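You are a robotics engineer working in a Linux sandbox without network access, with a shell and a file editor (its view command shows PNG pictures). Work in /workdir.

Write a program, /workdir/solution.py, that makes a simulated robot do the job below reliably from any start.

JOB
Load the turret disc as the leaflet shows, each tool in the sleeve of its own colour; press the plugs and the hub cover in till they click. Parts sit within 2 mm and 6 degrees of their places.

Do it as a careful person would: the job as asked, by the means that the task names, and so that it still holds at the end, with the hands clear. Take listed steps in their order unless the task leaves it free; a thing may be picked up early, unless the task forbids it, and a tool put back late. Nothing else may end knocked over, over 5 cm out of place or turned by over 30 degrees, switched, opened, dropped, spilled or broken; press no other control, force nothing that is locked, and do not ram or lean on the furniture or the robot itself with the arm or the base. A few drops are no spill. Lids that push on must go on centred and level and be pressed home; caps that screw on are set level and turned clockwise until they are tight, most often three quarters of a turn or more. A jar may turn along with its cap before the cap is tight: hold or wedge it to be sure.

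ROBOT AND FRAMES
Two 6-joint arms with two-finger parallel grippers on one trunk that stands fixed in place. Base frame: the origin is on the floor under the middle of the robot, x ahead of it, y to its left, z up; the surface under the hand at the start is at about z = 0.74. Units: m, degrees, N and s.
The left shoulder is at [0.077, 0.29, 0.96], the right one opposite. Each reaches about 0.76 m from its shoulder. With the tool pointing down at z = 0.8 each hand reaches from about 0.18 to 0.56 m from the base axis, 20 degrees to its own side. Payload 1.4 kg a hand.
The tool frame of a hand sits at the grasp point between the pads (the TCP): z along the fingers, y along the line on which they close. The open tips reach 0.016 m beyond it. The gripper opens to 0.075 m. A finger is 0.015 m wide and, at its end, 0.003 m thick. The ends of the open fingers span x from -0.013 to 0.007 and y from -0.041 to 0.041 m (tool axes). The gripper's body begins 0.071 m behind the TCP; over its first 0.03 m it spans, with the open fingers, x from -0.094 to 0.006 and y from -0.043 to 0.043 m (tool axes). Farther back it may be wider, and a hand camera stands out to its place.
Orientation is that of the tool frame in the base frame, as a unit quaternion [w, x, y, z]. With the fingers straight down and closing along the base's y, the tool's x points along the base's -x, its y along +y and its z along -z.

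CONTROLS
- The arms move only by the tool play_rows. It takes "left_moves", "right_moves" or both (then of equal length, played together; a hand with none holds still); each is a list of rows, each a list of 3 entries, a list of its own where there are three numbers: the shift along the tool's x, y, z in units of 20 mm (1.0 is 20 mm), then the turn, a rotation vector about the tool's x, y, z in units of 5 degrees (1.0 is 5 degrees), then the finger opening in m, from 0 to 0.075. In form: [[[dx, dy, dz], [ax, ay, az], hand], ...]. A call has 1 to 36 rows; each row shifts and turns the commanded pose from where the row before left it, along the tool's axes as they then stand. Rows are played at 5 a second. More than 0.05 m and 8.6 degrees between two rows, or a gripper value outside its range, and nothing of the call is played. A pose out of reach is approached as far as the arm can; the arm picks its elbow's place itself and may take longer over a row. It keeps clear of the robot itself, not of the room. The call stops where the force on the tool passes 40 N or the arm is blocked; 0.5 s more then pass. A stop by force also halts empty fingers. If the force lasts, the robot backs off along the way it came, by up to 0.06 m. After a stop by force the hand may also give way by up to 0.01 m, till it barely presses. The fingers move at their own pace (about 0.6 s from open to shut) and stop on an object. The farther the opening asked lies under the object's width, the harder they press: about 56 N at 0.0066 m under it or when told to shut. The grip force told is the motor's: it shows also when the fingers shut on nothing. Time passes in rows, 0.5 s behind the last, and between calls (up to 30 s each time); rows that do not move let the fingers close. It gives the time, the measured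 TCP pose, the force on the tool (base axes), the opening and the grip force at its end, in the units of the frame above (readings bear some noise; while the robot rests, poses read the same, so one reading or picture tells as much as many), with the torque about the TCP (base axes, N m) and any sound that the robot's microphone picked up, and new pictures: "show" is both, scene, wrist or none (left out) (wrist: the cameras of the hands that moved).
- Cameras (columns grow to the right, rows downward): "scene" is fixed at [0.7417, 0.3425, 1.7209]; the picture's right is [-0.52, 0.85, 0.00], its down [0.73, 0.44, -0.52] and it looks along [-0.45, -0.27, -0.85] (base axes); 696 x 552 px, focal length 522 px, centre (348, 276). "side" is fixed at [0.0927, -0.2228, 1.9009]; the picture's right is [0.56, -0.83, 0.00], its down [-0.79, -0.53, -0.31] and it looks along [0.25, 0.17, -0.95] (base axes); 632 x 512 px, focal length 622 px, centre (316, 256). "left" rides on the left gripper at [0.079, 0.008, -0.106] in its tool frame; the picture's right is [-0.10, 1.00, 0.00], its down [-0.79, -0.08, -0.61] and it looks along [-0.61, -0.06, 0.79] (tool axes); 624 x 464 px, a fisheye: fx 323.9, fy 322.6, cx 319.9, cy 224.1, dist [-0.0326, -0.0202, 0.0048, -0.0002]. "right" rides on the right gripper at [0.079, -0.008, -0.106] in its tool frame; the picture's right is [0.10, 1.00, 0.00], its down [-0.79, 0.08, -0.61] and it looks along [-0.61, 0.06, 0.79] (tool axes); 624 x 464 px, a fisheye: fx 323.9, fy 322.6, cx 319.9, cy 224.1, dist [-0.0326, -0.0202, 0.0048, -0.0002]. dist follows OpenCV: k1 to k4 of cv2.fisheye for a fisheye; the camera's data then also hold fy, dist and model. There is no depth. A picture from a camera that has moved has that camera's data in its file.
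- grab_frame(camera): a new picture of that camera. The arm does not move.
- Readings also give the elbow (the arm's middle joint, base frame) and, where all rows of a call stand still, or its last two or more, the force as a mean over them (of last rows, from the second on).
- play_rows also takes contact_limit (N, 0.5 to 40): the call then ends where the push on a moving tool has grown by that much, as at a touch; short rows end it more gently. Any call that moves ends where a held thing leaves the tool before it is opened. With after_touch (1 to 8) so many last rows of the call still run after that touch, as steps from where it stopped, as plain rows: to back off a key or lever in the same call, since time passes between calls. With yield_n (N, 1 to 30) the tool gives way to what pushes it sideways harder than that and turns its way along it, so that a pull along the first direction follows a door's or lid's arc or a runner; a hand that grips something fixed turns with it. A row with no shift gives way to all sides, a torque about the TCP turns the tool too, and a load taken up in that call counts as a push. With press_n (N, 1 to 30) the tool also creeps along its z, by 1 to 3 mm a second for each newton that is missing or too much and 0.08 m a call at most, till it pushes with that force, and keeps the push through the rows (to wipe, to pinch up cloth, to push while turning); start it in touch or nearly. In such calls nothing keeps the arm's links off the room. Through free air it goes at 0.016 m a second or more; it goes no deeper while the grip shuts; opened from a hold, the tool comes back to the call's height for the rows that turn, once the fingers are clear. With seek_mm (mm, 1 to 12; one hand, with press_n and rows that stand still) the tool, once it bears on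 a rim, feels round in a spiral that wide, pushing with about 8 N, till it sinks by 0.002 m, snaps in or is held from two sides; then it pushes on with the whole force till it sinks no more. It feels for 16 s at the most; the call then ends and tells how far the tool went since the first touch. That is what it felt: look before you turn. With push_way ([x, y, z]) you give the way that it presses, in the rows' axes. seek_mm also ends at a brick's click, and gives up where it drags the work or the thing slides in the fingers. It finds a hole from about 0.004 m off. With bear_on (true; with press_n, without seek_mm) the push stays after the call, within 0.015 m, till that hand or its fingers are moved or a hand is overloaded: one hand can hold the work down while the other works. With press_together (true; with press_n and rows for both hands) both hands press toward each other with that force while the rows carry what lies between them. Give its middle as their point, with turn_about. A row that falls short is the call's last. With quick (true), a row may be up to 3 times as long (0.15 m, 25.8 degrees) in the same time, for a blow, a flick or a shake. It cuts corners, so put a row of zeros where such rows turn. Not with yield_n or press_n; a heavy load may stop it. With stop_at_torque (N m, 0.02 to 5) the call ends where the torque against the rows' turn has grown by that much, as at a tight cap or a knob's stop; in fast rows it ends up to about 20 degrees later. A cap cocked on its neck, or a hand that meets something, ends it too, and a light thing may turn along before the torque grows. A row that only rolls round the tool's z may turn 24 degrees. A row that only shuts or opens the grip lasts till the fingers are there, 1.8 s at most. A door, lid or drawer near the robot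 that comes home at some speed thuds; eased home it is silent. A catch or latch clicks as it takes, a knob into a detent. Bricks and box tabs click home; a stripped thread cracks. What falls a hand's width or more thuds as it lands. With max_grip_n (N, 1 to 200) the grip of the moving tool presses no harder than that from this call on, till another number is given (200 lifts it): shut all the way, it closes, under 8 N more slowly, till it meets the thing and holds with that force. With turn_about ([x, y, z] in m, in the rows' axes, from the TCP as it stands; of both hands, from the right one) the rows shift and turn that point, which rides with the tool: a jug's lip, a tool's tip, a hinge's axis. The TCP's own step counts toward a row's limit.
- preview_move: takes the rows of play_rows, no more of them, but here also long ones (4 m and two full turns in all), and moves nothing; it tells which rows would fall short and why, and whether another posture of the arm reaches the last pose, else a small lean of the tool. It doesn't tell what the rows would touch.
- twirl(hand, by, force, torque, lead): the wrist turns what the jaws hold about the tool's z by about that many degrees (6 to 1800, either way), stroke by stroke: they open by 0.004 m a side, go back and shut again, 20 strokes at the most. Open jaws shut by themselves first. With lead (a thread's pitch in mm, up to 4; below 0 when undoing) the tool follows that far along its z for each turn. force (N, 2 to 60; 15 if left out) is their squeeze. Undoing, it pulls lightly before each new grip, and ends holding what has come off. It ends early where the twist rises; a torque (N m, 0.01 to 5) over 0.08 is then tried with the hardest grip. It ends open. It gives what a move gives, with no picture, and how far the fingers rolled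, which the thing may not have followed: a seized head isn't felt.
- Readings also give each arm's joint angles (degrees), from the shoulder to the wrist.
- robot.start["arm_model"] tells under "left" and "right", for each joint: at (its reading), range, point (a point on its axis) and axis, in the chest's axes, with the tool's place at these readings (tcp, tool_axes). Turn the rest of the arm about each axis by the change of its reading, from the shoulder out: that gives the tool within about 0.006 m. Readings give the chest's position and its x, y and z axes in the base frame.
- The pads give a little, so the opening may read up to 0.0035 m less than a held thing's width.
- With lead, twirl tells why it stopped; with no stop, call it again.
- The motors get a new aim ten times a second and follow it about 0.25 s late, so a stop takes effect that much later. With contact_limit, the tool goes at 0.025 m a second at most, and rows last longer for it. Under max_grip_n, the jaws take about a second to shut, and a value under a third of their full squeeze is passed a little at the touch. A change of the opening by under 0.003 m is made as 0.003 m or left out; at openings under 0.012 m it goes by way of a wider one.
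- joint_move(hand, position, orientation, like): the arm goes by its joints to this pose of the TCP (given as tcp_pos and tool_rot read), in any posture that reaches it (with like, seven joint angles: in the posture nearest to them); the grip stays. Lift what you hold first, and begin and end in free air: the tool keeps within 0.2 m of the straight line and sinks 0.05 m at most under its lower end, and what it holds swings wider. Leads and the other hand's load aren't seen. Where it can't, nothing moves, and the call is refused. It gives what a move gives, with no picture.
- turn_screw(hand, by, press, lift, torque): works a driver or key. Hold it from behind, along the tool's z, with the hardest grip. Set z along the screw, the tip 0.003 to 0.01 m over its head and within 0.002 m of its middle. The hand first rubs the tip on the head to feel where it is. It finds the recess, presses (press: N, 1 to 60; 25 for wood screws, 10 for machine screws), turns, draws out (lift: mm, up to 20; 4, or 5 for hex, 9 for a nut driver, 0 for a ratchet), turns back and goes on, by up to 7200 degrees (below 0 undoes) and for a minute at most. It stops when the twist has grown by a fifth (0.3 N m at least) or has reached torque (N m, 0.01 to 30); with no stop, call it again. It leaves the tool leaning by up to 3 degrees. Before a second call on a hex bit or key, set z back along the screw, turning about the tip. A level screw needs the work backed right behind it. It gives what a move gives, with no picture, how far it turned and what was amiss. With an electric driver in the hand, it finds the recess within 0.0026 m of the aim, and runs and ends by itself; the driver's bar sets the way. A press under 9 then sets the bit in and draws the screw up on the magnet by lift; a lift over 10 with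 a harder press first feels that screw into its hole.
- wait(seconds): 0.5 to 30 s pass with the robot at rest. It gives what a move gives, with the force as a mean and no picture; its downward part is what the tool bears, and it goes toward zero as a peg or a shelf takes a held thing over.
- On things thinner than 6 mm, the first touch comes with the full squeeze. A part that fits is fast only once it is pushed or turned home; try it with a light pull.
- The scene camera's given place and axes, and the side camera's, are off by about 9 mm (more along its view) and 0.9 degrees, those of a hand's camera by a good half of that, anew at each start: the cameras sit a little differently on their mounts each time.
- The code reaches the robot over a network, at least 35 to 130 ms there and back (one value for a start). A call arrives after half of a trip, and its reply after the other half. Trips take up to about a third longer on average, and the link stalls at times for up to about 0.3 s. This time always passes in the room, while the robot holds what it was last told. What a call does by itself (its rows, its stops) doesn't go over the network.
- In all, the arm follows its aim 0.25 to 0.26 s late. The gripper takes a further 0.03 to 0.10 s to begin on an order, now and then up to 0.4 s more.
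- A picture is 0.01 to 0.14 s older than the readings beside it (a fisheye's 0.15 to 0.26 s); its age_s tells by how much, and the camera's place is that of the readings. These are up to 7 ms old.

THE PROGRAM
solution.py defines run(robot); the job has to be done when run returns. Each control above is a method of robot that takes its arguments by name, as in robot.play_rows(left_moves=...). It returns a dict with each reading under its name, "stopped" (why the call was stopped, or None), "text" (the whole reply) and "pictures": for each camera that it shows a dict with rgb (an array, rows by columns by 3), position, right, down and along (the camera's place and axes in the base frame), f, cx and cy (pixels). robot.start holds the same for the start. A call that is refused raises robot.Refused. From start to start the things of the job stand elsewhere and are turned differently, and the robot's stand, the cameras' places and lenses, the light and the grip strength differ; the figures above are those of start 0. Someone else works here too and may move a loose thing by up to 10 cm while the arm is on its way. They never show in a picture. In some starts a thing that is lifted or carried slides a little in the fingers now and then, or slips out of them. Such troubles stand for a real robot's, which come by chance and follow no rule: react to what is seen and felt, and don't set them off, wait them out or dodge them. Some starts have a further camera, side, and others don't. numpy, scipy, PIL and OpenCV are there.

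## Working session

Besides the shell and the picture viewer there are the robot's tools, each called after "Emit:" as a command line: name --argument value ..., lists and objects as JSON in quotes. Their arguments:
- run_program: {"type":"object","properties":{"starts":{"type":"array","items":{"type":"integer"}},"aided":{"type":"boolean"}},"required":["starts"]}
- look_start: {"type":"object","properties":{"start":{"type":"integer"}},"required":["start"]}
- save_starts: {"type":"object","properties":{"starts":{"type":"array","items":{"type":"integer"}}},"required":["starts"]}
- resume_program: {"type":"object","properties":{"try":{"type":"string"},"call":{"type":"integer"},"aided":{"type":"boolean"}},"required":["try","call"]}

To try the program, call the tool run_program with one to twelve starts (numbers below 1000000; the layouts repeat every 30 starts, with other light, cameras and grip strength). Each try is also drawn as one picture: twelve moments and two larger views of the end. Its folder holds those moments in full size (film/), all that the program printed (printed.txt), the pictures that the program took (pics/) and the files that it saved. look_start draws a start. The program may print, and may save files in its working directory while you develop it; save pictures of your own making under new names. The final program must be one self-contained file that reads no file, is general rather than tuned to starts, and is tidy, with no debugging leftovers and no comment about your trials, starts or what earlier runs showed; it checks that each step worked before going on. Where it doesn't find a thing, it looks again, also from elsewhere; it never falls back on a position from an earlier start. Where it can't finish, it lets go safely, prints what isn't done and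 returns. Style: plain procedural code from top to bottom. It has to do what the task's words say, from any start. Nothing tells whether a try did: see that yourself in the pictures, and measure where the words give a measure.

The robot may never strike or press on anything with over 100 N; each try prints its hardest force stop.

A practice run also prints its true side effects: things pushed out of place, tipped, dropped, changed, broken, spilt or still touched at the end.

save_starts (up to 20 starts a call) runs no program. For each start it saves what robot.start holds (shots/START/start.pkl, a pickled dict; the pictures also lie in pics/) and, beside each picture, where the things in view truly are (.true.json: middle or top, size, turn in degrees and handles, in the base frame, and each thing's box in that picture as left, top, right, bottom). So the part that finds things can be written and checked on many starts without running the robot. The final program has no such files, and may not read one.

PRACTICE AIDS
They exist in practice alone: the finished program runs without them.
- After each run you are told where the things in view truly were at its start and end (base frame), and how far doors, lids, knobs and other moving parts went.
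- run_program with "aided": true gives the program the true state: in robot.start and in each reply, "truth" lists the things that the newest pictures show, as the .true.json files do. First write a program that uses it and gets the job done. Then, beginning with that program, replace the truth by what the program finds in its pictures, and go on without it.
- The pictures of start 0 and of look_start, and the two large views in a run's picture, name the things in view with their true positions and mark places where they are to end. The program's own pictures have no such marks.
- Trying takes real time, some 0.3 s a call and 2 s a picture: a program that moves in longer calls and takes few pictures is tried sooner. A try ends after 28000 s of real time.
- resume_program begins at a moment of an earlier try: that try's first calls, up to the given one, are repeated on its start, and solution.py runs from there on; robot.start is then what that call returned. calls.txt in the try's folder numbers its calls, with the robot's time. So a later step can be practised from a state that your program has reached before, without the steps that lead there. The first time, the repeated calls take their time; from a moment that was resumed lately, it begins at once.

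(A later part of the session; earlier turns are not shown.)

Emit:
run_program --starts '[300,301,302,303,304,305,306,307,308,309,310,311]'

```text
start 300: the program ran to its end; ended at 993 s after 576 calls; force stops 0; side effects: none; picture: runs/044_start300/film.png
truly, at the start (base frame, m): tool holder middle [0.206, 0.378, 0.775], turned 22.0 degrees; red reducing sleeve middle [0.309, -0.335, 0.758], turned 127.0 degrees; spotting drill middle [0.44, -0.458, 0.786], turned -90.0 degrees; tool holder middle [0.303, 0.087, 0.775], turned -164.0 degrees; blue reducing sleeve middle [0.501, -0.256, 0.758], turned -49.0 degrees; twist drill middle [0.44, -0.296, 0.798], turned -90.0 degrees; tool holder middle [0.222, 0.148, 0.775], turned 26.0 degrees; green reducing sleeve middle [0.443, -0.5, 0.758], turned -2.0 degrees; reamer middle [0.44, -0.404, 0.794], turned -90.0 degrees; tool holder middle [0.239, 0.28, 0.775], turned -114.0 degrees; white reducing sleeve middle [0.214, -0.251, 0.758], turned -145.0 degrees; countersink middle [0.529, -0.086, 0.782], turned -177.0 degrees; tool holder middle [0.525, 0.226, 0.775], turned 104.0 degrees; orange reducing sleeve middle [0.322, -0.452, 0.758], turned 24.0 degrees; bar stop middle [0.416, -0.183, 0.778], turned 165.0 degrees; blanking plug middle [0.208, -0.139, 0.753], turned 153.0 degrees
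truly, at the end (base frame, m): tool holder middle [0.295, -0.05, 0.799], turned -180.0 degrees; red reducing sleeve middle [0.295, -0.05, 0.826], turned -172.0 degrees; spotting drill middle [0.295, -0.05, 0.849], turned -15.0 degrees; tool holder middle [0.32, -0.11, 0.799], turned -135.0 degrees; blue reducing sleeve middle [0.32, -0.11, 0.826], turned -19.0 degrees; twist drill middle [0.32, -0.11, 0.86], turned -60.0 degrees; tool holder middle [0.465, -0.05, 0.799], turned 0.0 degrees; green reducing sleeve middle [0.44, -0.11, 0.826], turned 103.0 degrees; reamer middle [0.44, -0.11, 0.856], turned -45.0 degrees; tool holder middle [0.38, 0.035, 0.799], turned 89.0 degrees; white reducing sleeve middle [0.465, -0.05, 0.826], turned -29.0 degrees; countersink middle [0.465, -0.05, 0.848], turned -163.0 degrees; tool holder middle [0.44, -0.11, 0.799], turned -45.0 degrees; orange reducing sleeve middle [0.38, 0.035, 0.826], turned 100.0 degrees; bar stop middle [0.38, 0.035, 0.844], turned 120.0 degrees; blanking plug middle [0.38, -0.135, 0.802], turned -118.0 degrees
The turret disc is loaded.

start 301: the program ran to its end; ended at 904 s after 522 calls; force stops 0; side effects: none; picture: runs/044_start301/film.png
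truly, at the start (base frame, m): tool holder middle [0.261, 0.221, 0.775], turned 17.0 degrees; red reducing sleeve middle [0.359, -0.254, 0.758], turned 81.0 degrees; spotting drill middle [0.49, -0.358, 0.786], turned -90.0 degrees; tool holder middle [0.248, 0.14, 0.775], turned 77.0 degrees; blue reducing sleeve middle [0.559, -0.352, 0.758], turned 109.0 degrees; twist drill middle [0.49, -0.196, 0.798], turned -90.0 degrees; tool holder middle [0.431, 0.51, 0.775], turned -86.0 degrees; green reducing sleeve middle [0.325, 0.165, 0.758], turned -165.0 degrees; reamer middle [0.49, -0.304, 0.794], turned -90.0 degrees; tool holder middle [0.66, 0.362, 0.775], turned -8.0 degrees; white reducing sleeve middle [0.585, 0.002, 0.758], turned 133.0 degrees; countersink middle [0.521, 0.153, 0.782], turned 103.0 degrees; tool holder middle [0.576, 0.242, 0.775], turned 24.0 degrees; orange reducing sleeve middle [0.381, -0.314, 0.758], turned 94.0 degrees; bar stop middle [0.385, -0.483, 0.778], turned 77.0 degrees; blanking plug middle [0.345, 0.466, 0.753], turned -125.0 degrees
truly, at the end (base frame, m): tool holder middle [0.515, 0.05, 0.799], turned 0.0 degrees; red reducing sleeve middle [0.345, 0.05, 0.826], turned 110.0 degrees; spotting drill middle [0.345, 0.05, 0.849], turned -31.0 degrees; tool holder middle [0.49, -0.01, 0.799], turned -45.0 degrees; blue reducing sleeve middle [0.37, -0.01, 0.826], turned 169.0 degrees; twist drill middle [0.37, -0.01, 0.86], turned -60.0 degrees; tool holder middle [0.37, -0.01, 0.799], turned -135.0 degrees; green reducing sleeve middle [0.49, -0.01, 0.826], turned -150.0 degrees; reamer middle [0.49, -0.01, 0.856], turned -60.0 degrees; tool holder middle [0.345, 0.05, 0.799], turned 180.0 degrees; white reducing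 sleeve middle [0.515, 0.05, 0.826], turned 133.0 degrees; countersink middle [0.515, 0.05, 0.848], turned 28.0 degrees; tool holder middle [0.43, 0.135, 0.799], turned 90.0 degrees; orange reducing sleeve middle [0.43, 0.135, 0.826], turned 138.0 degrees; bar stop middle [0.43, 0.135, 0.844], turned 152.0 degrees; blanking plug middle [0.49, 0.11, 0.802], turned 175.0 degrees
The turret disc is loaded.

start 302: the program ran to its end; ended at 1081 s after 557 calls; force stops 0; side effects: none; picture: runs/044_start302/film.png
truly, at the start (base frame, m): tool holder middle [0.266, 0.206, 0.775], turned 137.0 degrees; red reducing sleeve middle [0.323, -0.292, 0.758], turned -100.0 degrees; spotting drill middle [0.49, -0.458, 0.786], turned -90.0 degrees; tool holder middle [0.526, 0.385, 0.775], turned 64.0 degrees; blue reducing sleeve middle [0.258, -0.284, 0.758], turned 35.0 degrees; twist drill middle [0.49, -0.296, 0.798], turned -90.0 degrees; tool holder middle [0.505, 0.121, 0.781], turned 176.0 degrees; green reducing sleeve middle [0.373, -0.219, 0.758], turned 10.0 degrees; reamer middle [0.49, -0.404, 0.794], turned -90.0 degrees; tool holder middle [0.347, 0.217, 0.775], turned -19.0 degrees; white reducing sleeve middle [0.416, -0.542, 0.758], turned 113.0 degrees; countersink middle [0.544, -0.119, 0.782], turned -149.0 degrees; tool holder middle [0.349, 0.131, 0.775], turned -119.0 degrees; orange reducing sleeve middle [0.568, -0.4, 0.758], turned -159.0 degrees; bar stop middle [0.568, -0.312, 0.778], turned -114.0 degrees; blanking plug middle [0.26, 0.318, 0.753], turned 0.0 degrees
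truly, at the end (base frame, m): tool holder middle [0.43, 0.035, 0.799], turned 90.0 degrees; red reducing sleeve middle [0.345, -0.05, 0.826], turned -56.0 degrees; spotting drill middle [0.345, -0.05, 0.849], turned -28.0 degrees; tool holder middle [0.345, -0.05, 0.799], turned -180.0 degrees; blue reducing sleeve middle [0.37, -0.11, 0.826], turned 49.0 degrees; twist drill middle [0.37, -0.11, 0.86], turned -60.0 degrees; tool holder middle [0.37, -0.11, 0.799], turned -135.0 degrees; green reducing sleeve middle [0.49, -0.11, 0.826], turned 24.0 degrees; reamer middle [0.49, -0.11, 0.856], turned -45.0 degrees; tool holder middle [0.49, -0.11, 0.799], turned -45.0 degrees; white reducing sleeve middle [0.515, -0.05, 0.826], turned 177.0 degrees; countersink middle [0.515, -0.05, 0.848], turned -74.0 degrees; tool holder middle [0.515, -0.05, 0.799], turned 0.0 degrees; orange reducing sleeve middle [0.43, 0.035, 0.826], turned -101.0 degrees; bar stop middle [0.43, 0.035, 0.844], turned -68.0 degrees; blanking plug middle [0.43, -0.135, 0.802], turned -90.0 degrees
The holder has come out of the left hand and is being searched for.
The turret disc is loaded.

start 303: the program ran to its end; ended at 1047 s after 563 calls; force stops 0; side effects: none; picture: runs/044_start303/film.png
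truly, at the start (base frame, m): tool holder middle [0.55, 0.428, 0.775], turned -134.0 degrees; red reducing sleeve middle [0.48, -0.404, 0.77], turned 168.0 degrees; spotting drill middle [0.54, -0.458, 0.786], turned -90.0 degrees; tool holder middle [0.394, 0.135, 0.775], turned -57.0 degrees; blue reducing sleeve middle [0.318, -0.178, 0.758], turned 26.0 degrees; twist drill middle [0.54, -0.296, 0.798], turned -90.0 degrees; tool holder middle [0.684, 0.208, 0.775], turned -60.0 degrees; green reducing sleeve middle [0.601, -0.298, 0.758], turned -32.0 degrees; reamer middle [0.54, -0.404, 0.794], turned -90.0 degrees; tool holder middle [0.461, 0.408, 0.775], turned 51.0 degrees; white reducing sleeve middle [0.301, -0.337, 0.758], turned -165.0 degrees; countersink middle [0.645, -0.015, 0.782], turned 66.0 degrees; tool holder middle [0.385, 0.394, 0.775], turned 110.0 degrees; orange reducing sleeve middle [0.607, -0.138, 0.758], turned 49.0 degrees; bar stop middle [0.379, -0.373, 0.778], turned 11.0 degrees; blanking plug middle [0.313, 0.332, 0.753], turned 9.0 degrees
truly, at the end (base frame, m): tool holder middle [0.42, -0.11, 0.799], turned -135.0 degrees; red reducing sleeve middle [0.395, -0.05, 0.826], turned -162.0 degrees; spotting drill middle [0.395, -0.05, 0.849], turned -45.0 degrees; tool holder middle [0.565, -0.05, 0.799], turned 1.0 degrees; blue reducing sleeve middle [0.42, -0.11, 0.826], turned 28.0 degrees; twist drill middle [0.42, -0.11, 0.86], turned -60.0 degrees; tool holder middle [0.395, -0.05, 0.799], turned 180.0 degrees; green reducing sleeve middle [0.54, -0.11, 0.826], turned -31.0 degrees; reamer middle [0.54, -0.11, 0.856], turned -59.0 degrees; tool holder middle [0.54, -0.11, 0.799], turned -46.0 degrees; white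 reducing sleeve middle [0.565, -0.05, 0.826], turned 36.0 degrees; countersink middle [0.565, -0.05, 0.848], turned 83.0 degrees; tool holder middle [0.48, 0.035, 0.799], turned 90.0 degrees; orange reducing sleeve middle [0.48, 0.035, 0.826], turned 35.0 degrees; bar stop middle [0.48, 0.035, 0.844], turned 72.0 degrees; blanking plug middle [0.42, 0.01, 0.802], turned -50.0 degrees
The holder has come out of the right hand and is being searched for.
The white sleeve has come out of the right hand and is being searched for.
The turret disc is loaded.

start 304: the program ran to its end; ended at 2560 s after 992 calls; force stops 0; side effects: none; picture: runs/044_start304/film.png
truly, at the start (base frame, m): tool holder middle [0.388, 0.396, 0.775], turned 51.0 degrees; red reducing sleeve middle [0.328, -0.376, 0.758], turned -95.0 degrees; spotting drill middle [0.546, -0.443, 0.786], turned -89.0 degrees; tool holder middle [0.634, 0.227, 0.775], turned 19.0 degrees; blue reducing sleeve middle [0.306, -0.257, 0.758], turned -110.0 degrees; twist drill middle [0.544, -0.281, 0.798], turned -89.0 degrees; tool holder middle [0.369, 0.054, 0.775], turned 76.0 degrees; green reducing sleeve middle [0.639, -0.287, 0.758], turned 155.0 degrees; reamer middle [0.546, -0.389, 0.794], turned -89.0 degrees; tool holder middle [0.36, 0.278, 0.775], turned 2.0 degrees; white reducing sleeve middle [0.564, -0.53, 0.758], turned -32.0 degrees; countersink middle [0.43, -0.372, 0.782], turned 158.0 degrees; tool holder middle [0.33, 0.192, 0.775], turned -102.0 degrees; orange reducing sleeve middle [0.425, -0.223, 0.758], turned -48.0 degrees; bar stop middle [0.402, -0.426, 0.778], turned 107.0 degrees; blanking plug middle [0.621, 0.132, 0.753], turned 149.0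 degrees
truly, at the end (base frame, m): tool holder middle [0.565, -0.05, 0.799], turned 0.0 degrees; red reducing sleeve middle [0.395, -0.05, 0.826], turned -34.0 degrees; spotting drill middle [0.395, -0.05, 0.849], turned -31.0 degrees; tool holder middle [0.395, -0.05, 0.799], turned 180.0 degrees; blue reducing sleeve middle [0.42, -0.11, 0.826], turned -95.0 degrees; twist drill middle [0.419, -0.11, 0.86], turned -74.0 degrees; tool holder middle [0.48, 0.035, 0.799], turned 90.0 degrees; green reducing sleeve middle [0.54, -0.11, 0.826], turned 170.0 degrees; reamer middle [0.54, -0.11, 0.856], turned -44.0 degrees; tool holder middle [0.54, -0.11, 0.799], turned -45.0 degrees; white reducing sleeve middle [0.565, -0.05, 0.826], turned 9.0 degrees; countersink middle [0.565, -0.05, 0.848], turned 96.0 degrees; tool holder middle [0.42, -0.11, 0.799], turned -135.0 degrees; orange reducing sleeve middle [0.48, 0.035, 0.826], turned -17.0 degrees; bar stop middle [0.48, 0.035, 0.844], turned 168.0 degrees; blanking plug middle [0.48, -0.135, 0.802], turned 74.0 degrees
The holder has come out of the right hand and is being searched for.
The holder has come out of the right hand and is being searched for.
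The white tool has come out of the right hand and is being searched for.
The blue tool has come out of the right hand and is being searched for.
The turret disc is loaded.

start 305: the program ran to its end; ended at 977 s after 542 calls; force stops 0; side effects: none; picture: runs/044_start305/film.png
truly, at the start (base frame, m): tool holder middle [0.319, 0.076, 0.775], turned -175.0 degrees; red reducing sleeve middle [0.57, -0.5, 0.758], turned 39.0 degrees; spotting drill middle [0.487, -0.486, 0.786], turned -90.0 degrees; tool holder middle [0.651, 0.155, 0.775], turned -113.0 degrees; blue reducing sleeve middle [0.278, -0.246, 0.758], turned 119.0 degrees; twist drill middle [0.486, -0.324, 0.798], turned -90.0 degrees; tool holder middle [0.363, 0.377, 0.775], turned 32.0 degrees; green reducing sleeve middle [0.554, -0.281, 0.758], turned -178.0 degrees; reamer middle [0.487, -0.432, 0.794], turned -90.0 degrees; tool holder middle [0.549, 0.037, 0.775], turned 138.0 degrees; white reducing sleeve middle [0.248, -0.323, 0.758], turned -168.0 degrees; countersink middle [0.57, -0.576, 0.782], turned -27.0 degrees; tool holder middle [0.572, 0.341, 0.775], turned -83.0 degrees; orange reducing sleeve middle [0.582, -0.186, 0.758], turned 28.0 degrees; bar stop middle [0.244, -0.076, 0.778], turned 133.0 degrees; blanking plug middle [0.303, -0.002, 0.753], turned -178.0 degrees
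truly, at the end (base frame, m): tool holder middle [0.515, -0.1, 0.799], turned 0.0 degrees; red reducing sleeve middle [0.345, -0.1, 0.826], turned 85.0 degrees; spotting drill middle [0.345, -0.1, 0.849], turned -30.0 degrees; tool holder middle [0.345, -0.1, 0.799], turned 180.0 degrees; blue reducing sleeve middle [0.37, -0.16, 0.826], turned 119.0 degrees; twist drill middle [0.37, -0.16, 0.86], turned -76.0 degrees; tool holder middle [0.49, -0.16, 0.799], turned -45.0 degrees; green reducing sleeve middle [0.49, -0.16, 0.826], turned -163.0 degrees; reamer middle [0.49, -0.16, 0.856], turned -60.0 degrees; tool holder middle [0.43, -0.015, 0.799], turned 91.0 degrees; white reducing sleeve middle [0.515, -0.1, 0.826], turned -78.0 degrees; countersink middle [0.515, -0.1, 0.848], turned 19.0 degrees; tool holder middle [0.37, -0.16, 0.799], turned -135.0 degrees; orange reducing sleeve middle [0.43, -0.015, 0.826], turned 59.0 degrees; bar stop middle [0.43, -0.015, 0.844], turned 118.0 degrees; blanking plug middle [0.43, -0.185, 0.802], turned 44.0 degrees
The turret disc is loaded.

start 306: the program ran to its end; ended at 1128 s after 596 calls; force stops 0; side effects: none; picture: runs/044_start306/film.png
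truly, at the start (base frame, m): tool holder middle [0.441, 0.581, 0.775], turned 169.0 degrees; red reducing sleeve middle [0.288, -0.275, 0.758], turned 27.0 degrees; spotting drill middle [0.44, -0.308, 0.786], turned -90.0 degrees; tool holder middle [0.457, 0.397, 0.781], turned -179.0 degrees; blue reducing sleeve middle [0.332, -0.091, 0.758], turned -35.0 degrees; twist drill middle [0.44, -0.146, 0.798], turned -90.0 degrees; tool holder middle [0.231, 0.25, 0.775], turned 128.0 degrees; green reducing sleeve middle [0.317, -0.183, 0.758], turned -69.0 degrees; reamer middle [0.44, -0.254, 0.794], turned -90.0 degrees; tool holder middle [0.23, 0.509, 0.775], turned 139.0 degrees; white reducing sleeve middle [0.255, -0.048, 0.758], turned -68.0 degrees; countersink middle [0.266, -0.111, 0.782], turned -28.0 degrees; tool holder middle [0.271, 0.591, 0.775], turned -35.0 degrees; orange reducing sleeve middle [0.238, 0.009, 0.758], turned 94.0 degrees; bar stop middle [0.505, -0.282, 0.778], turned 114.0 degrees; blanking plug middle [0.189, 0.161, 0.753], turned 179.0 degrees
truly, at the end (base frame, m): tool holder middle [0.295, 0.1, 0.799], turned 180.0 degrees; red reducing sleeve middle [0.295, 0.1, 0.826], turned 46.0 degrees; spotting drill middle [0.295, 0.1, 0.849], turned -29.0 degrees; tool holder middle [0.38, 0.185, 0.799], turned 89.0 degrees; blue reducing sleeve middle [0.32, 0.04, 0.826], turned -60.0 degrees; twist drill middle [0.32, 0.04, 0.86], turned -60.0 degrees; tool holder middle [0.44, 0.04, 0.799], turned -45.0 degrees; green reducing sleeve middle [0.44, 0.04, 0.826], turned -49.0 degrees; reamer middle [0.44, 0.04, 0.856], turned -21.0 degrees; tool holder middle [0.465, 0.1, 0.799], turned 0.0 degrees; white reducing sleeve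 middle [0.465, 0.1, 0.826], turned -21.0 degrees; countersink middle [0.465, 0.1, 0.848], turned 6.0 degrees; tool holder middle [0.32, 0.04, 0.799], turned -135.0 degrees; orange reducing sleeve middle [0.38, 0.185, 0.826], turned 128.0 degrees; bar stop middle [0.38, 0.185, 0.844], turned -152.0 degrees; blanking plug middle [0.32, 0.16, 0.802], turned 153.0 degrees
The turret disc is loaded.

start 307: the program ran to its end; ended at 972 s after 531 calls; force stops 0; side effects: none; picture: runs/044_start307/film.png
truly, at the start (base frame, m): tool holder middle [0.595, 0.166, 0.775], turned 146.0 degrees; red reducing sleeve middle [0.588, -0.497, 0.758], turned -136.0 degrees; spotting drill middle [0.49, -0.508, 0.786], turned -90.0 degrees; tool holder middle [0.288, 0.328, 0.775], turned -27.0 degrees; blue reducing sleeve middle [0.402, -0.582, 0.755], turned -174.0 degrees; twist drill middle [0.49, -0.346, 0.798], turned -90.0 degrees; tool holder middle [0.458, 0.115, 0.781], turned 174.0 degrees; green reducing sleeve middle [0.321, -0.439, 0.758], turned -19.0 degrees; reamer middle [0.49, -0.454, 0.794], turned -90.0 degrees; tool holder middle [0.319, 0.008, 0.775], turned -102.0 degrees; white reducing sleeve middle [0.582, -0.176, 0.758], turned 157.0 degrees; countersink middle [0.624, -0.35, 0.782], turned -150.0 degrees; tool holder middle [0.608, 0.28, 0.775], turned 160.0 degrees; orange reducing sleeve middle [0.505, -0.599, 0.758], turned 142.0 degrees; bar stop middle [0.374, -0.418, 0.778], turned -86.0 degrees; blanking plug middle [0.54, 0.016, 0.753], turned 61.0 degrees
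truly, at the end (base frame, m): tool holder middle [0.345, -0.1, 0.799], turned -180.0 degrees; red reducing sleeve middle [0.345, -0.1, 0.826], turned -91.0 degrees; spotting drill middle [0.345, -0.1, 0.849], turned -30.0 degrees; tool holder middle [0.49, -0.16, 0.799], turned -45.0 degrees; blue reducing sleeve middle [0.37, -0.16, 0.826], turned -29.0 degrees; twist drill middle [0.37, -0.16, 0.86], turned -60.0 degrees; tool holder middle [0.37, -0.16, 0.799], turned -134.0 degrees; green reducing sleeve middle [0.49, -0.16, 0.826], turned 117.0 degrees; reamer middle [0.49, -0.16, 0.856], turned -60.0 degrees; tool holder middle [0.515, -0.1, 0.799], turned -1.0 degrees; white reducing sleeve middle [0.515, -0.1, 0.826], turned -172.0 degrees; countersink middle [0.515, -0.1, 0.848], turned -120.0 degrees; tool holder middle [0.43, -0.015, 0.799], turned 88.0 degrees; orange reducing sleeve middle [0.43, -0.015, 0.826], turned -146.0 degrees; bar stop middle [0.43, -0.015, 0.844], turned -26.0 degrees; blanking plug middle [0.43, -0.185, 0.802], turned 31.0 degrees
The turret disc is loaded.

start 308: the program ran to its end; ended at 871 s after 503 calls; force stops 0; side effects: none; picture: runs/044_start308/film.png
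truly, at the start (base frame, m): tool holder middle [0.521, 0.237, 0.775], turned 143.0 degrees; red reducing sleeve middle [0.476, -0.264, 0.758], turned -72.0 degrees; spotting drill middle [0.428, -0.341, 0.786], turned -91.0 degrees; tool holder middle [0.457, 0.468, 0.775], turned 166.0 degrees; blue reducing sleeve middle [0.286, -0.357, 0.758], turned 29.0 degrees; twist drill middle [0.429, -0.179, 0.798], turned -91.0 degrees; tool holder middle [0.421, 0.221, 0.781], turned -168.0 degrees; green reducing sleeve middle [0.202, -0.101, 0.758], turned -51.0 degrees; reamer middle [0.428, -0.287, 0.794], turned -91.0 degrees; tool holder middle [0.282, 0.473, 0.775], turned 109.0 degrees; white reducing sleeve middle [0.52, -0.182, 0.758], turned -117.0 degrees; countersink middle [0.491, 0.158, 0.782], turned 84.0 degrees; tool holder middle [0.588, 0.317, 0.775], turned 21.0 degrees; orange reducing sleeve middle [0.495, -0.111, 0.758], turned 112.0 degrees; bar stop middle [0.203, -0.011, 0.778], turned -96.0 degrees; blanking plug middle [0.187, 0.06, 0.753], turned -2.0 degrees
truly, at the end (base frame, m): tool holder middle [0.38, 0.135, 0.799], turned 90.0 degrees; red reducing sleeve middle [0.295, 0.05, 0.826], turned -14.0 degrees; spotting drill middle [0.295, 0.05, 0.849], turned -29.0 degrees; tool holder middle [0.44, -0.01, 0.799], turned -45.0 degrees; blue reducing sleeve middle [0.32, -0.01, 0.826], turned 88.0 degrees; twist drill middle [0.32, -0.01, 0.86], turned -60.0 degrees; tool holder middle [0.32, -0.01, 0.799], turned -135.0 degrees; green reducing sleeve middle [0.44, -0.01, 0.826], turned 54.0 degrees; reamer middle [0.44, -0.01, 0.856], turned -60.0 degrees; tool holder middle [0.465, 0.05, 0.799], turned 0.0 degrees; white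 reducing sleeve middle [0.465, 0.05, 0.826], turned -87.0 degrees; countersink middle [0.465, 0.05, 0.848], turned 53.0 degrees; tool holder middle [0.295, 0.05, 0.799], turned 180.0 degrees; orange reducing sleeve middle [0.38, 0.135, 0.826], turned 142.0 degrees; bar stop middle [0.38, 0.135, 0.844], turned -97.0 degrees; blanking plug middle [0.32, 0.11, 0.802], turned -34.0 degrees
The turret disc is loaded.

start 309: the program ran to its end; ended at 1023 s after 574 calls; force stops 0; side effects: none; picture: runs/044_start309/film.png
truly, at the start (base frame, m): tool holder middle [0.312, 0.351, 0.775], turned -90.0 degrees; red reducing sleeve middle [0.361, -0.173, 0.758], turned -145.0 degrees; spotting drill middle [0.527, -0.449, 0.786], turned -88.0 degrees; tool holder middle [0.571, 0.223, 0.775], turned 57.0 degrees; blue reducing sleeve middle [0.268, -0.106, 0.758], turned -150.0 degrees; twist drill middle [0.521, -0.287, 0.798], turned -88.0 degrees; tool holder middle [0.593, 0.328, 0.775], turned 179.0 degrees; green reducing sleeve middle [0.584, 0.027, 0.758], turned -125.0 degrees; reamer middle [0.525, -0.395, 0.794], turned -88.0 degrees; tool holder middle [0.608, 0.399, 0.775], turned -33.0 degrees; white reducing sleeve middle [0.56, -0.494, 0.758], turned -85.0 degrees; countersink middle [0.243, -0.205, 0.782], turned 155.0 degrees; tool holder middle [0.446, 0.467, 0.775], turned 168.0 degrees; orange reducing sleeve middle [0.421, -0.481, 0.758], turned -148.0 degrees; bar stop middle [0.581, -0.08, 0.778], turned 150.0 degrees; blanking plug middle [0.344, 0.223, 0.753], turned 179.0 degrees
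truly, at the end (base frame, m): tool holder middle [0.37, -0.06, 0.799], turned -135.0 degrees; red reducing sleeve middle [0.345, 0.0, 0.826], turned -130.0 degrees; spotting drill middle [0.345, 0.0, 0.849], turned -30.0 degrees; tool holder middle [0.515, 0.0, 0.799], turned 1.0 degrees; blue reducing sleeve middle [0.37, -0.06, 0.826], turned -150.0 degrees; twist drill middle [0.37, -0.06, 0.86], turned -45.0 degrees; tool holder middle [0.43, 0.085, 0.799], turned 90.0 degrees; green reducing sleeve middle [0.49, -0.06, 0.826], turned -169.0 degrees; reamer middle [0.49, -0.06, 0.856], turned -46.0 degrees; tool holder middle [0.345, 0.0, 0.799], turned 180.0 degrees; white reducing sleeve middle [0.515, 0.0, 0.826], turned -33.0 degrees; countersink middle [0.515, 0.0, 0.848], turned -160.0 degrees; tool holder middle [0.49, -0.06, 0.799], turned -46.0 degrees; orange reducing sleeve middle [0.43, 0.085, 0.826], turned -103.0 degrees; bar stop middle [0.43, 0.085, 0.844], turned 165.0 degrees; blanking plug middle [0.49, 0.06, 0.802], turned 164.0 degrees
The turret disc is loaded.

start 310: the program ran to its end; ended at 1009 s after 570 calls; force stops 0; side effects: none; picture: runs/044_start310/film.png
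truly, at the start (base frame, m): tool holder middle [0.265, 0.161, 0.775], turned -99.0 degrees; red reducing sleeve middle [0.587, 0.068, 0.758], turned 16.0 degrees; spotting drill middle [0.498, -0.318, 0.786], turned -88.0 degrees; tool holder middle [0.62, 0.43, 0.775], turned -107.0 degrees; blue reducing sleeve middle [0.36, -0.377, 0.758], turned 73.0 degrees; twist drill middle [0.493, -0.157, 0.798], turned -88.0 degrees; tool holder middle [0.318, 0.35, 0.775], turned 59.0 degrees; green reducing sleeve middle [0.535, -0.15, 0.758], turned 43.0 degrees; reamer middle [0.496, -0.265, 0.794], turned -88.0 degrees; tool holder middle [0.256, 0.525, 0.775], turned -86.0 degrees; white reducing sleeve middle [0.549, -0.031, 0.758], turned -61.0 degrees; countersink middle [0.242, 0.049, 0.782], turned -35.0 degrees; tool holder middle [0.378, 0.579, 0.775], turned 40.0 degrees; orange reducing sleeve middle [0.389, -0.1, 0.758], turned -169.0 degrees; bar stop middle [0.318, -0.075, 0.778], turned 160.0 degrees; blanking plug middle [0.606, 0.338, 0.753], turned -71.0 degrees
truly, at the end (base frame, m): tool holder middle [0.37, 0.04, 0.799], turned -135.0 degrees; red reducing sleeve middle [0.345, 0.1, 0.826], turned 3.0 degrees; spotting drill middle [0.345, 0.1, 0.849], turned -30.0 degrees; tool holder middle [0.345, 0.1, 0.799], turned 179.0 degrees; blue reducing sleeve middle [0.37, 0.04, 0.826], turned 135.0 degrees; twist drill middle [0.37, 0.04, 0.86], turned -60.0 degrees; tool holder middle [0.49, 0.04, 0.799], turned -44.0 degrees; green reducing sleeve middle [0.49, 0.04, 0.826], turned 105.0 degrees; reamer middle [0.49, 0.04, 0.856], turned -45.0 degrees; tool holder middle [0.43, 0.185, 0.799], turned 90.0 degrees; white reducing sleeve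 middle [0.515, 0.1, 0.826], turned -75.0 degrees; countersink middle [0.515, 0.1, 0.848], turned -3.0 degrees; tool holder middle [0.515, 0.1, 0.799], turned -1.0 degrees; orange reducing sleeve middle [0.43, 0.185, 0.826], turned 176.0 degrees; bar stop middle [0.43, 0.185, 0.844], turned -139.0 degrees; blanking plug middle [0.37, 0.16, 0.802], turned -100.0 degrees
The turret disc is loaded.

start 311: the program ran to its end; ended at 1707 s after 796 calls; force stops 0; side effects: none; picture: runs/044_start311/film.png
truly, at the start (base frame, m): tool holder middle [0.395, 0.237, 0.775], turned -99.0 degrees; red reducing sleeve middle [0.331, -0.335, 0.758], turned -53.0 degrees; spotting drill middle [0.54, -0.458, 0.786], turned -90.0 degrees; tool holder middle [0.34, 0.369, 0.775], turned 52.0 degrees; blue reducing sleeve middle [0.594, -0.4, 0.758], turned -150.0 degrees; twist drill middle [0.54, -0.296, 0.798], turned -90.0 degrees; tool holder middle [0.375, 0.157, 0.775], turned -10.0 degrees; green reducing sleeve middle [0.297, -0.057, 0.758], turned 43.0 degrees; reamer middle [0.54, -0.404, 0.794], turned -90.0 degrees; tool holder middle [0.431, 0.398, 0.775], turned -116.0 degrees; white reducing sleeve middle [0.405, -0.267, 0.758], turned 2.0 degrees; countersink middle [0.487, -0.183, 0.782], turned -37.0 degrees; tool holder middle [0.624, 0.141, 0.775], turned 78.0 degrees; orange reducing sleeve middle [0.602, -0.512, 0.758], turned -74.0 degrees; bar stop middle [0.346, -0.267, 0.778], turned -176.0 degrees; blanking plug middle [0.347, 0.052, 0.753], turned -105.0 degrees
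truly, at the end (base frame, m): tool holder middle [0.54, -0.11, 0.799], turned -45.0 degrees; red reducing sleeve middle [0.395, -0.05, 0.826], turned -10.0 degrees; spotting drill middle [0.395, -0.05, 0.849], turned -31.0 degrees; tool holder middle [0.48, 0.035, 0.799], turned 91.0 degrees; blue reducing sleeve middle [0.42, -0.11, 0.826], turned 42.0 degrees; twist drill middle [0.42, -0.11, 0.86], turned -56.0 degrees; tool holder middle [0.395, -0.05, 0.799], turned -180.0 degrees; green reducing sleeve middle [0.54, -0.11, 0.826], turned 42.0 degrees; reamer middle [0.54, -0.11, 0.856], turned -45.0 degrees; tool holder middle [0.565, -0.05, 0.799], turned 0.0 degrees; white reducing sleeve middle [0.565, -0.05, 0.826], turned 16.0 degrees; countersink middle [0.565, -0.05, 0.848], turned -83.0 degrees; tool holder middle [0.42, -0.11, 0.799], turned -134.0 degrees; orange reducing sleeve middle [0.48, 0.035, 0.826], turned -141.0 degrees; bar stop middle [0.48, 0.035, 0.844], turned -148.0 degrees; blanking plug middle [0.54, 0.01, 0.802], turned -90.0 degrees
The holder has come out of the left hand and is being searched for.
The blue sleeve has come out of the right hand and is being searched for.
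The orange sleeve has come out of the right hand and is being searched for.
The turret disc is loaded.
```

```bash
cd /workdir && cp solution.py v/solution_044.py && cmp solution.py runs/044_start300/solution.py && echo same && cat > ends2.py <<'EOF'
"""montage of the last wrist picture of each try"""
import sys,glob,cv2,numpy as np
tiles=[]
for r in sorted(glob.glob('runs/%s_*'%sys.argv[1])):
    p=max(glob.glob(r+'/pics/*.png'),key=lambda f:int(f.split('/')[-1].split('_')[0]))
    t=cv2.resize(cv2.imread(p)[:330,100:540],(400,300),interpolation=cv2.INTER_AREA)
    cv2.putText(t,r[-3:],(4,22),0,0.8,(255,255,255),2); tiles.append(t)
while len(tiles)%4: tiles.append(tiles[0]*0)
cv2.imwrite('v/m.png',np.vstack([np.hstack(tiles[k:k+4]) for k in range(0,len(tiles),4)]))
EOF
python ends2.py 044
```

```text
same
```

View /workdir/v/m.png

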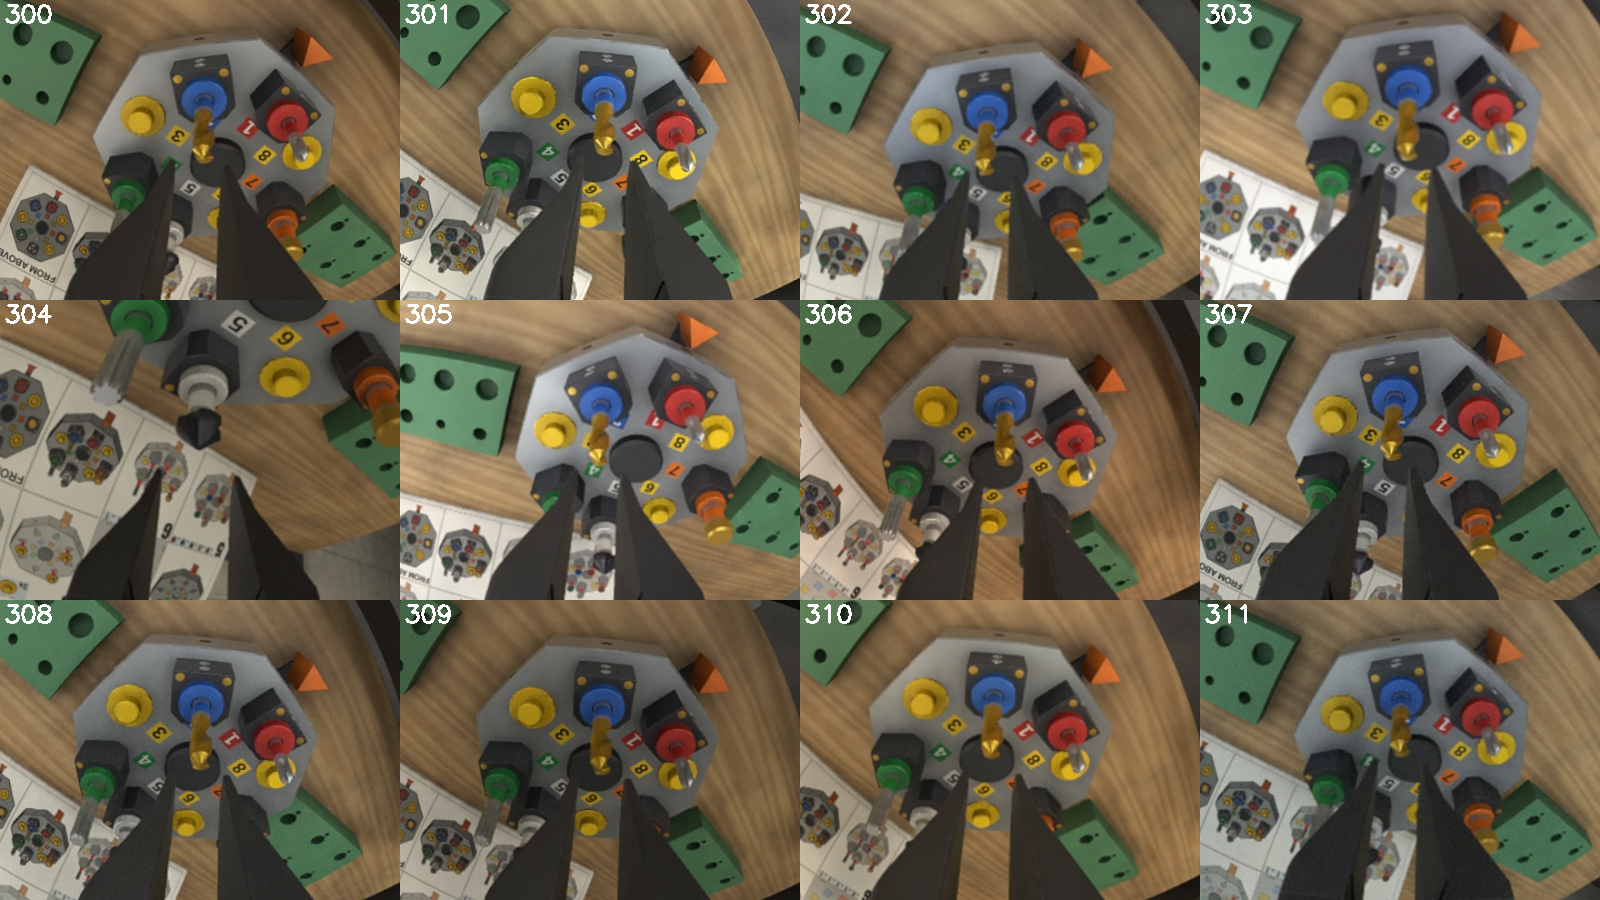

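```bash
cd /workdir && python - <<'EOF'
import cv2,glob,numpy as np
ims=[cv2.imread(sorted(glob.glob('runs/044_start%d/film/*.png'%n))[-1])[:,70:570] for n in (304,307)]
cv2.imwrite('v/m.png',np.hstack([cv2.resize(x,None,fx=1.6,fy=1.6,interpolation=cv2.INTER_CUBIC) for x in ims]))
EOF
```

```text
(no output)
```

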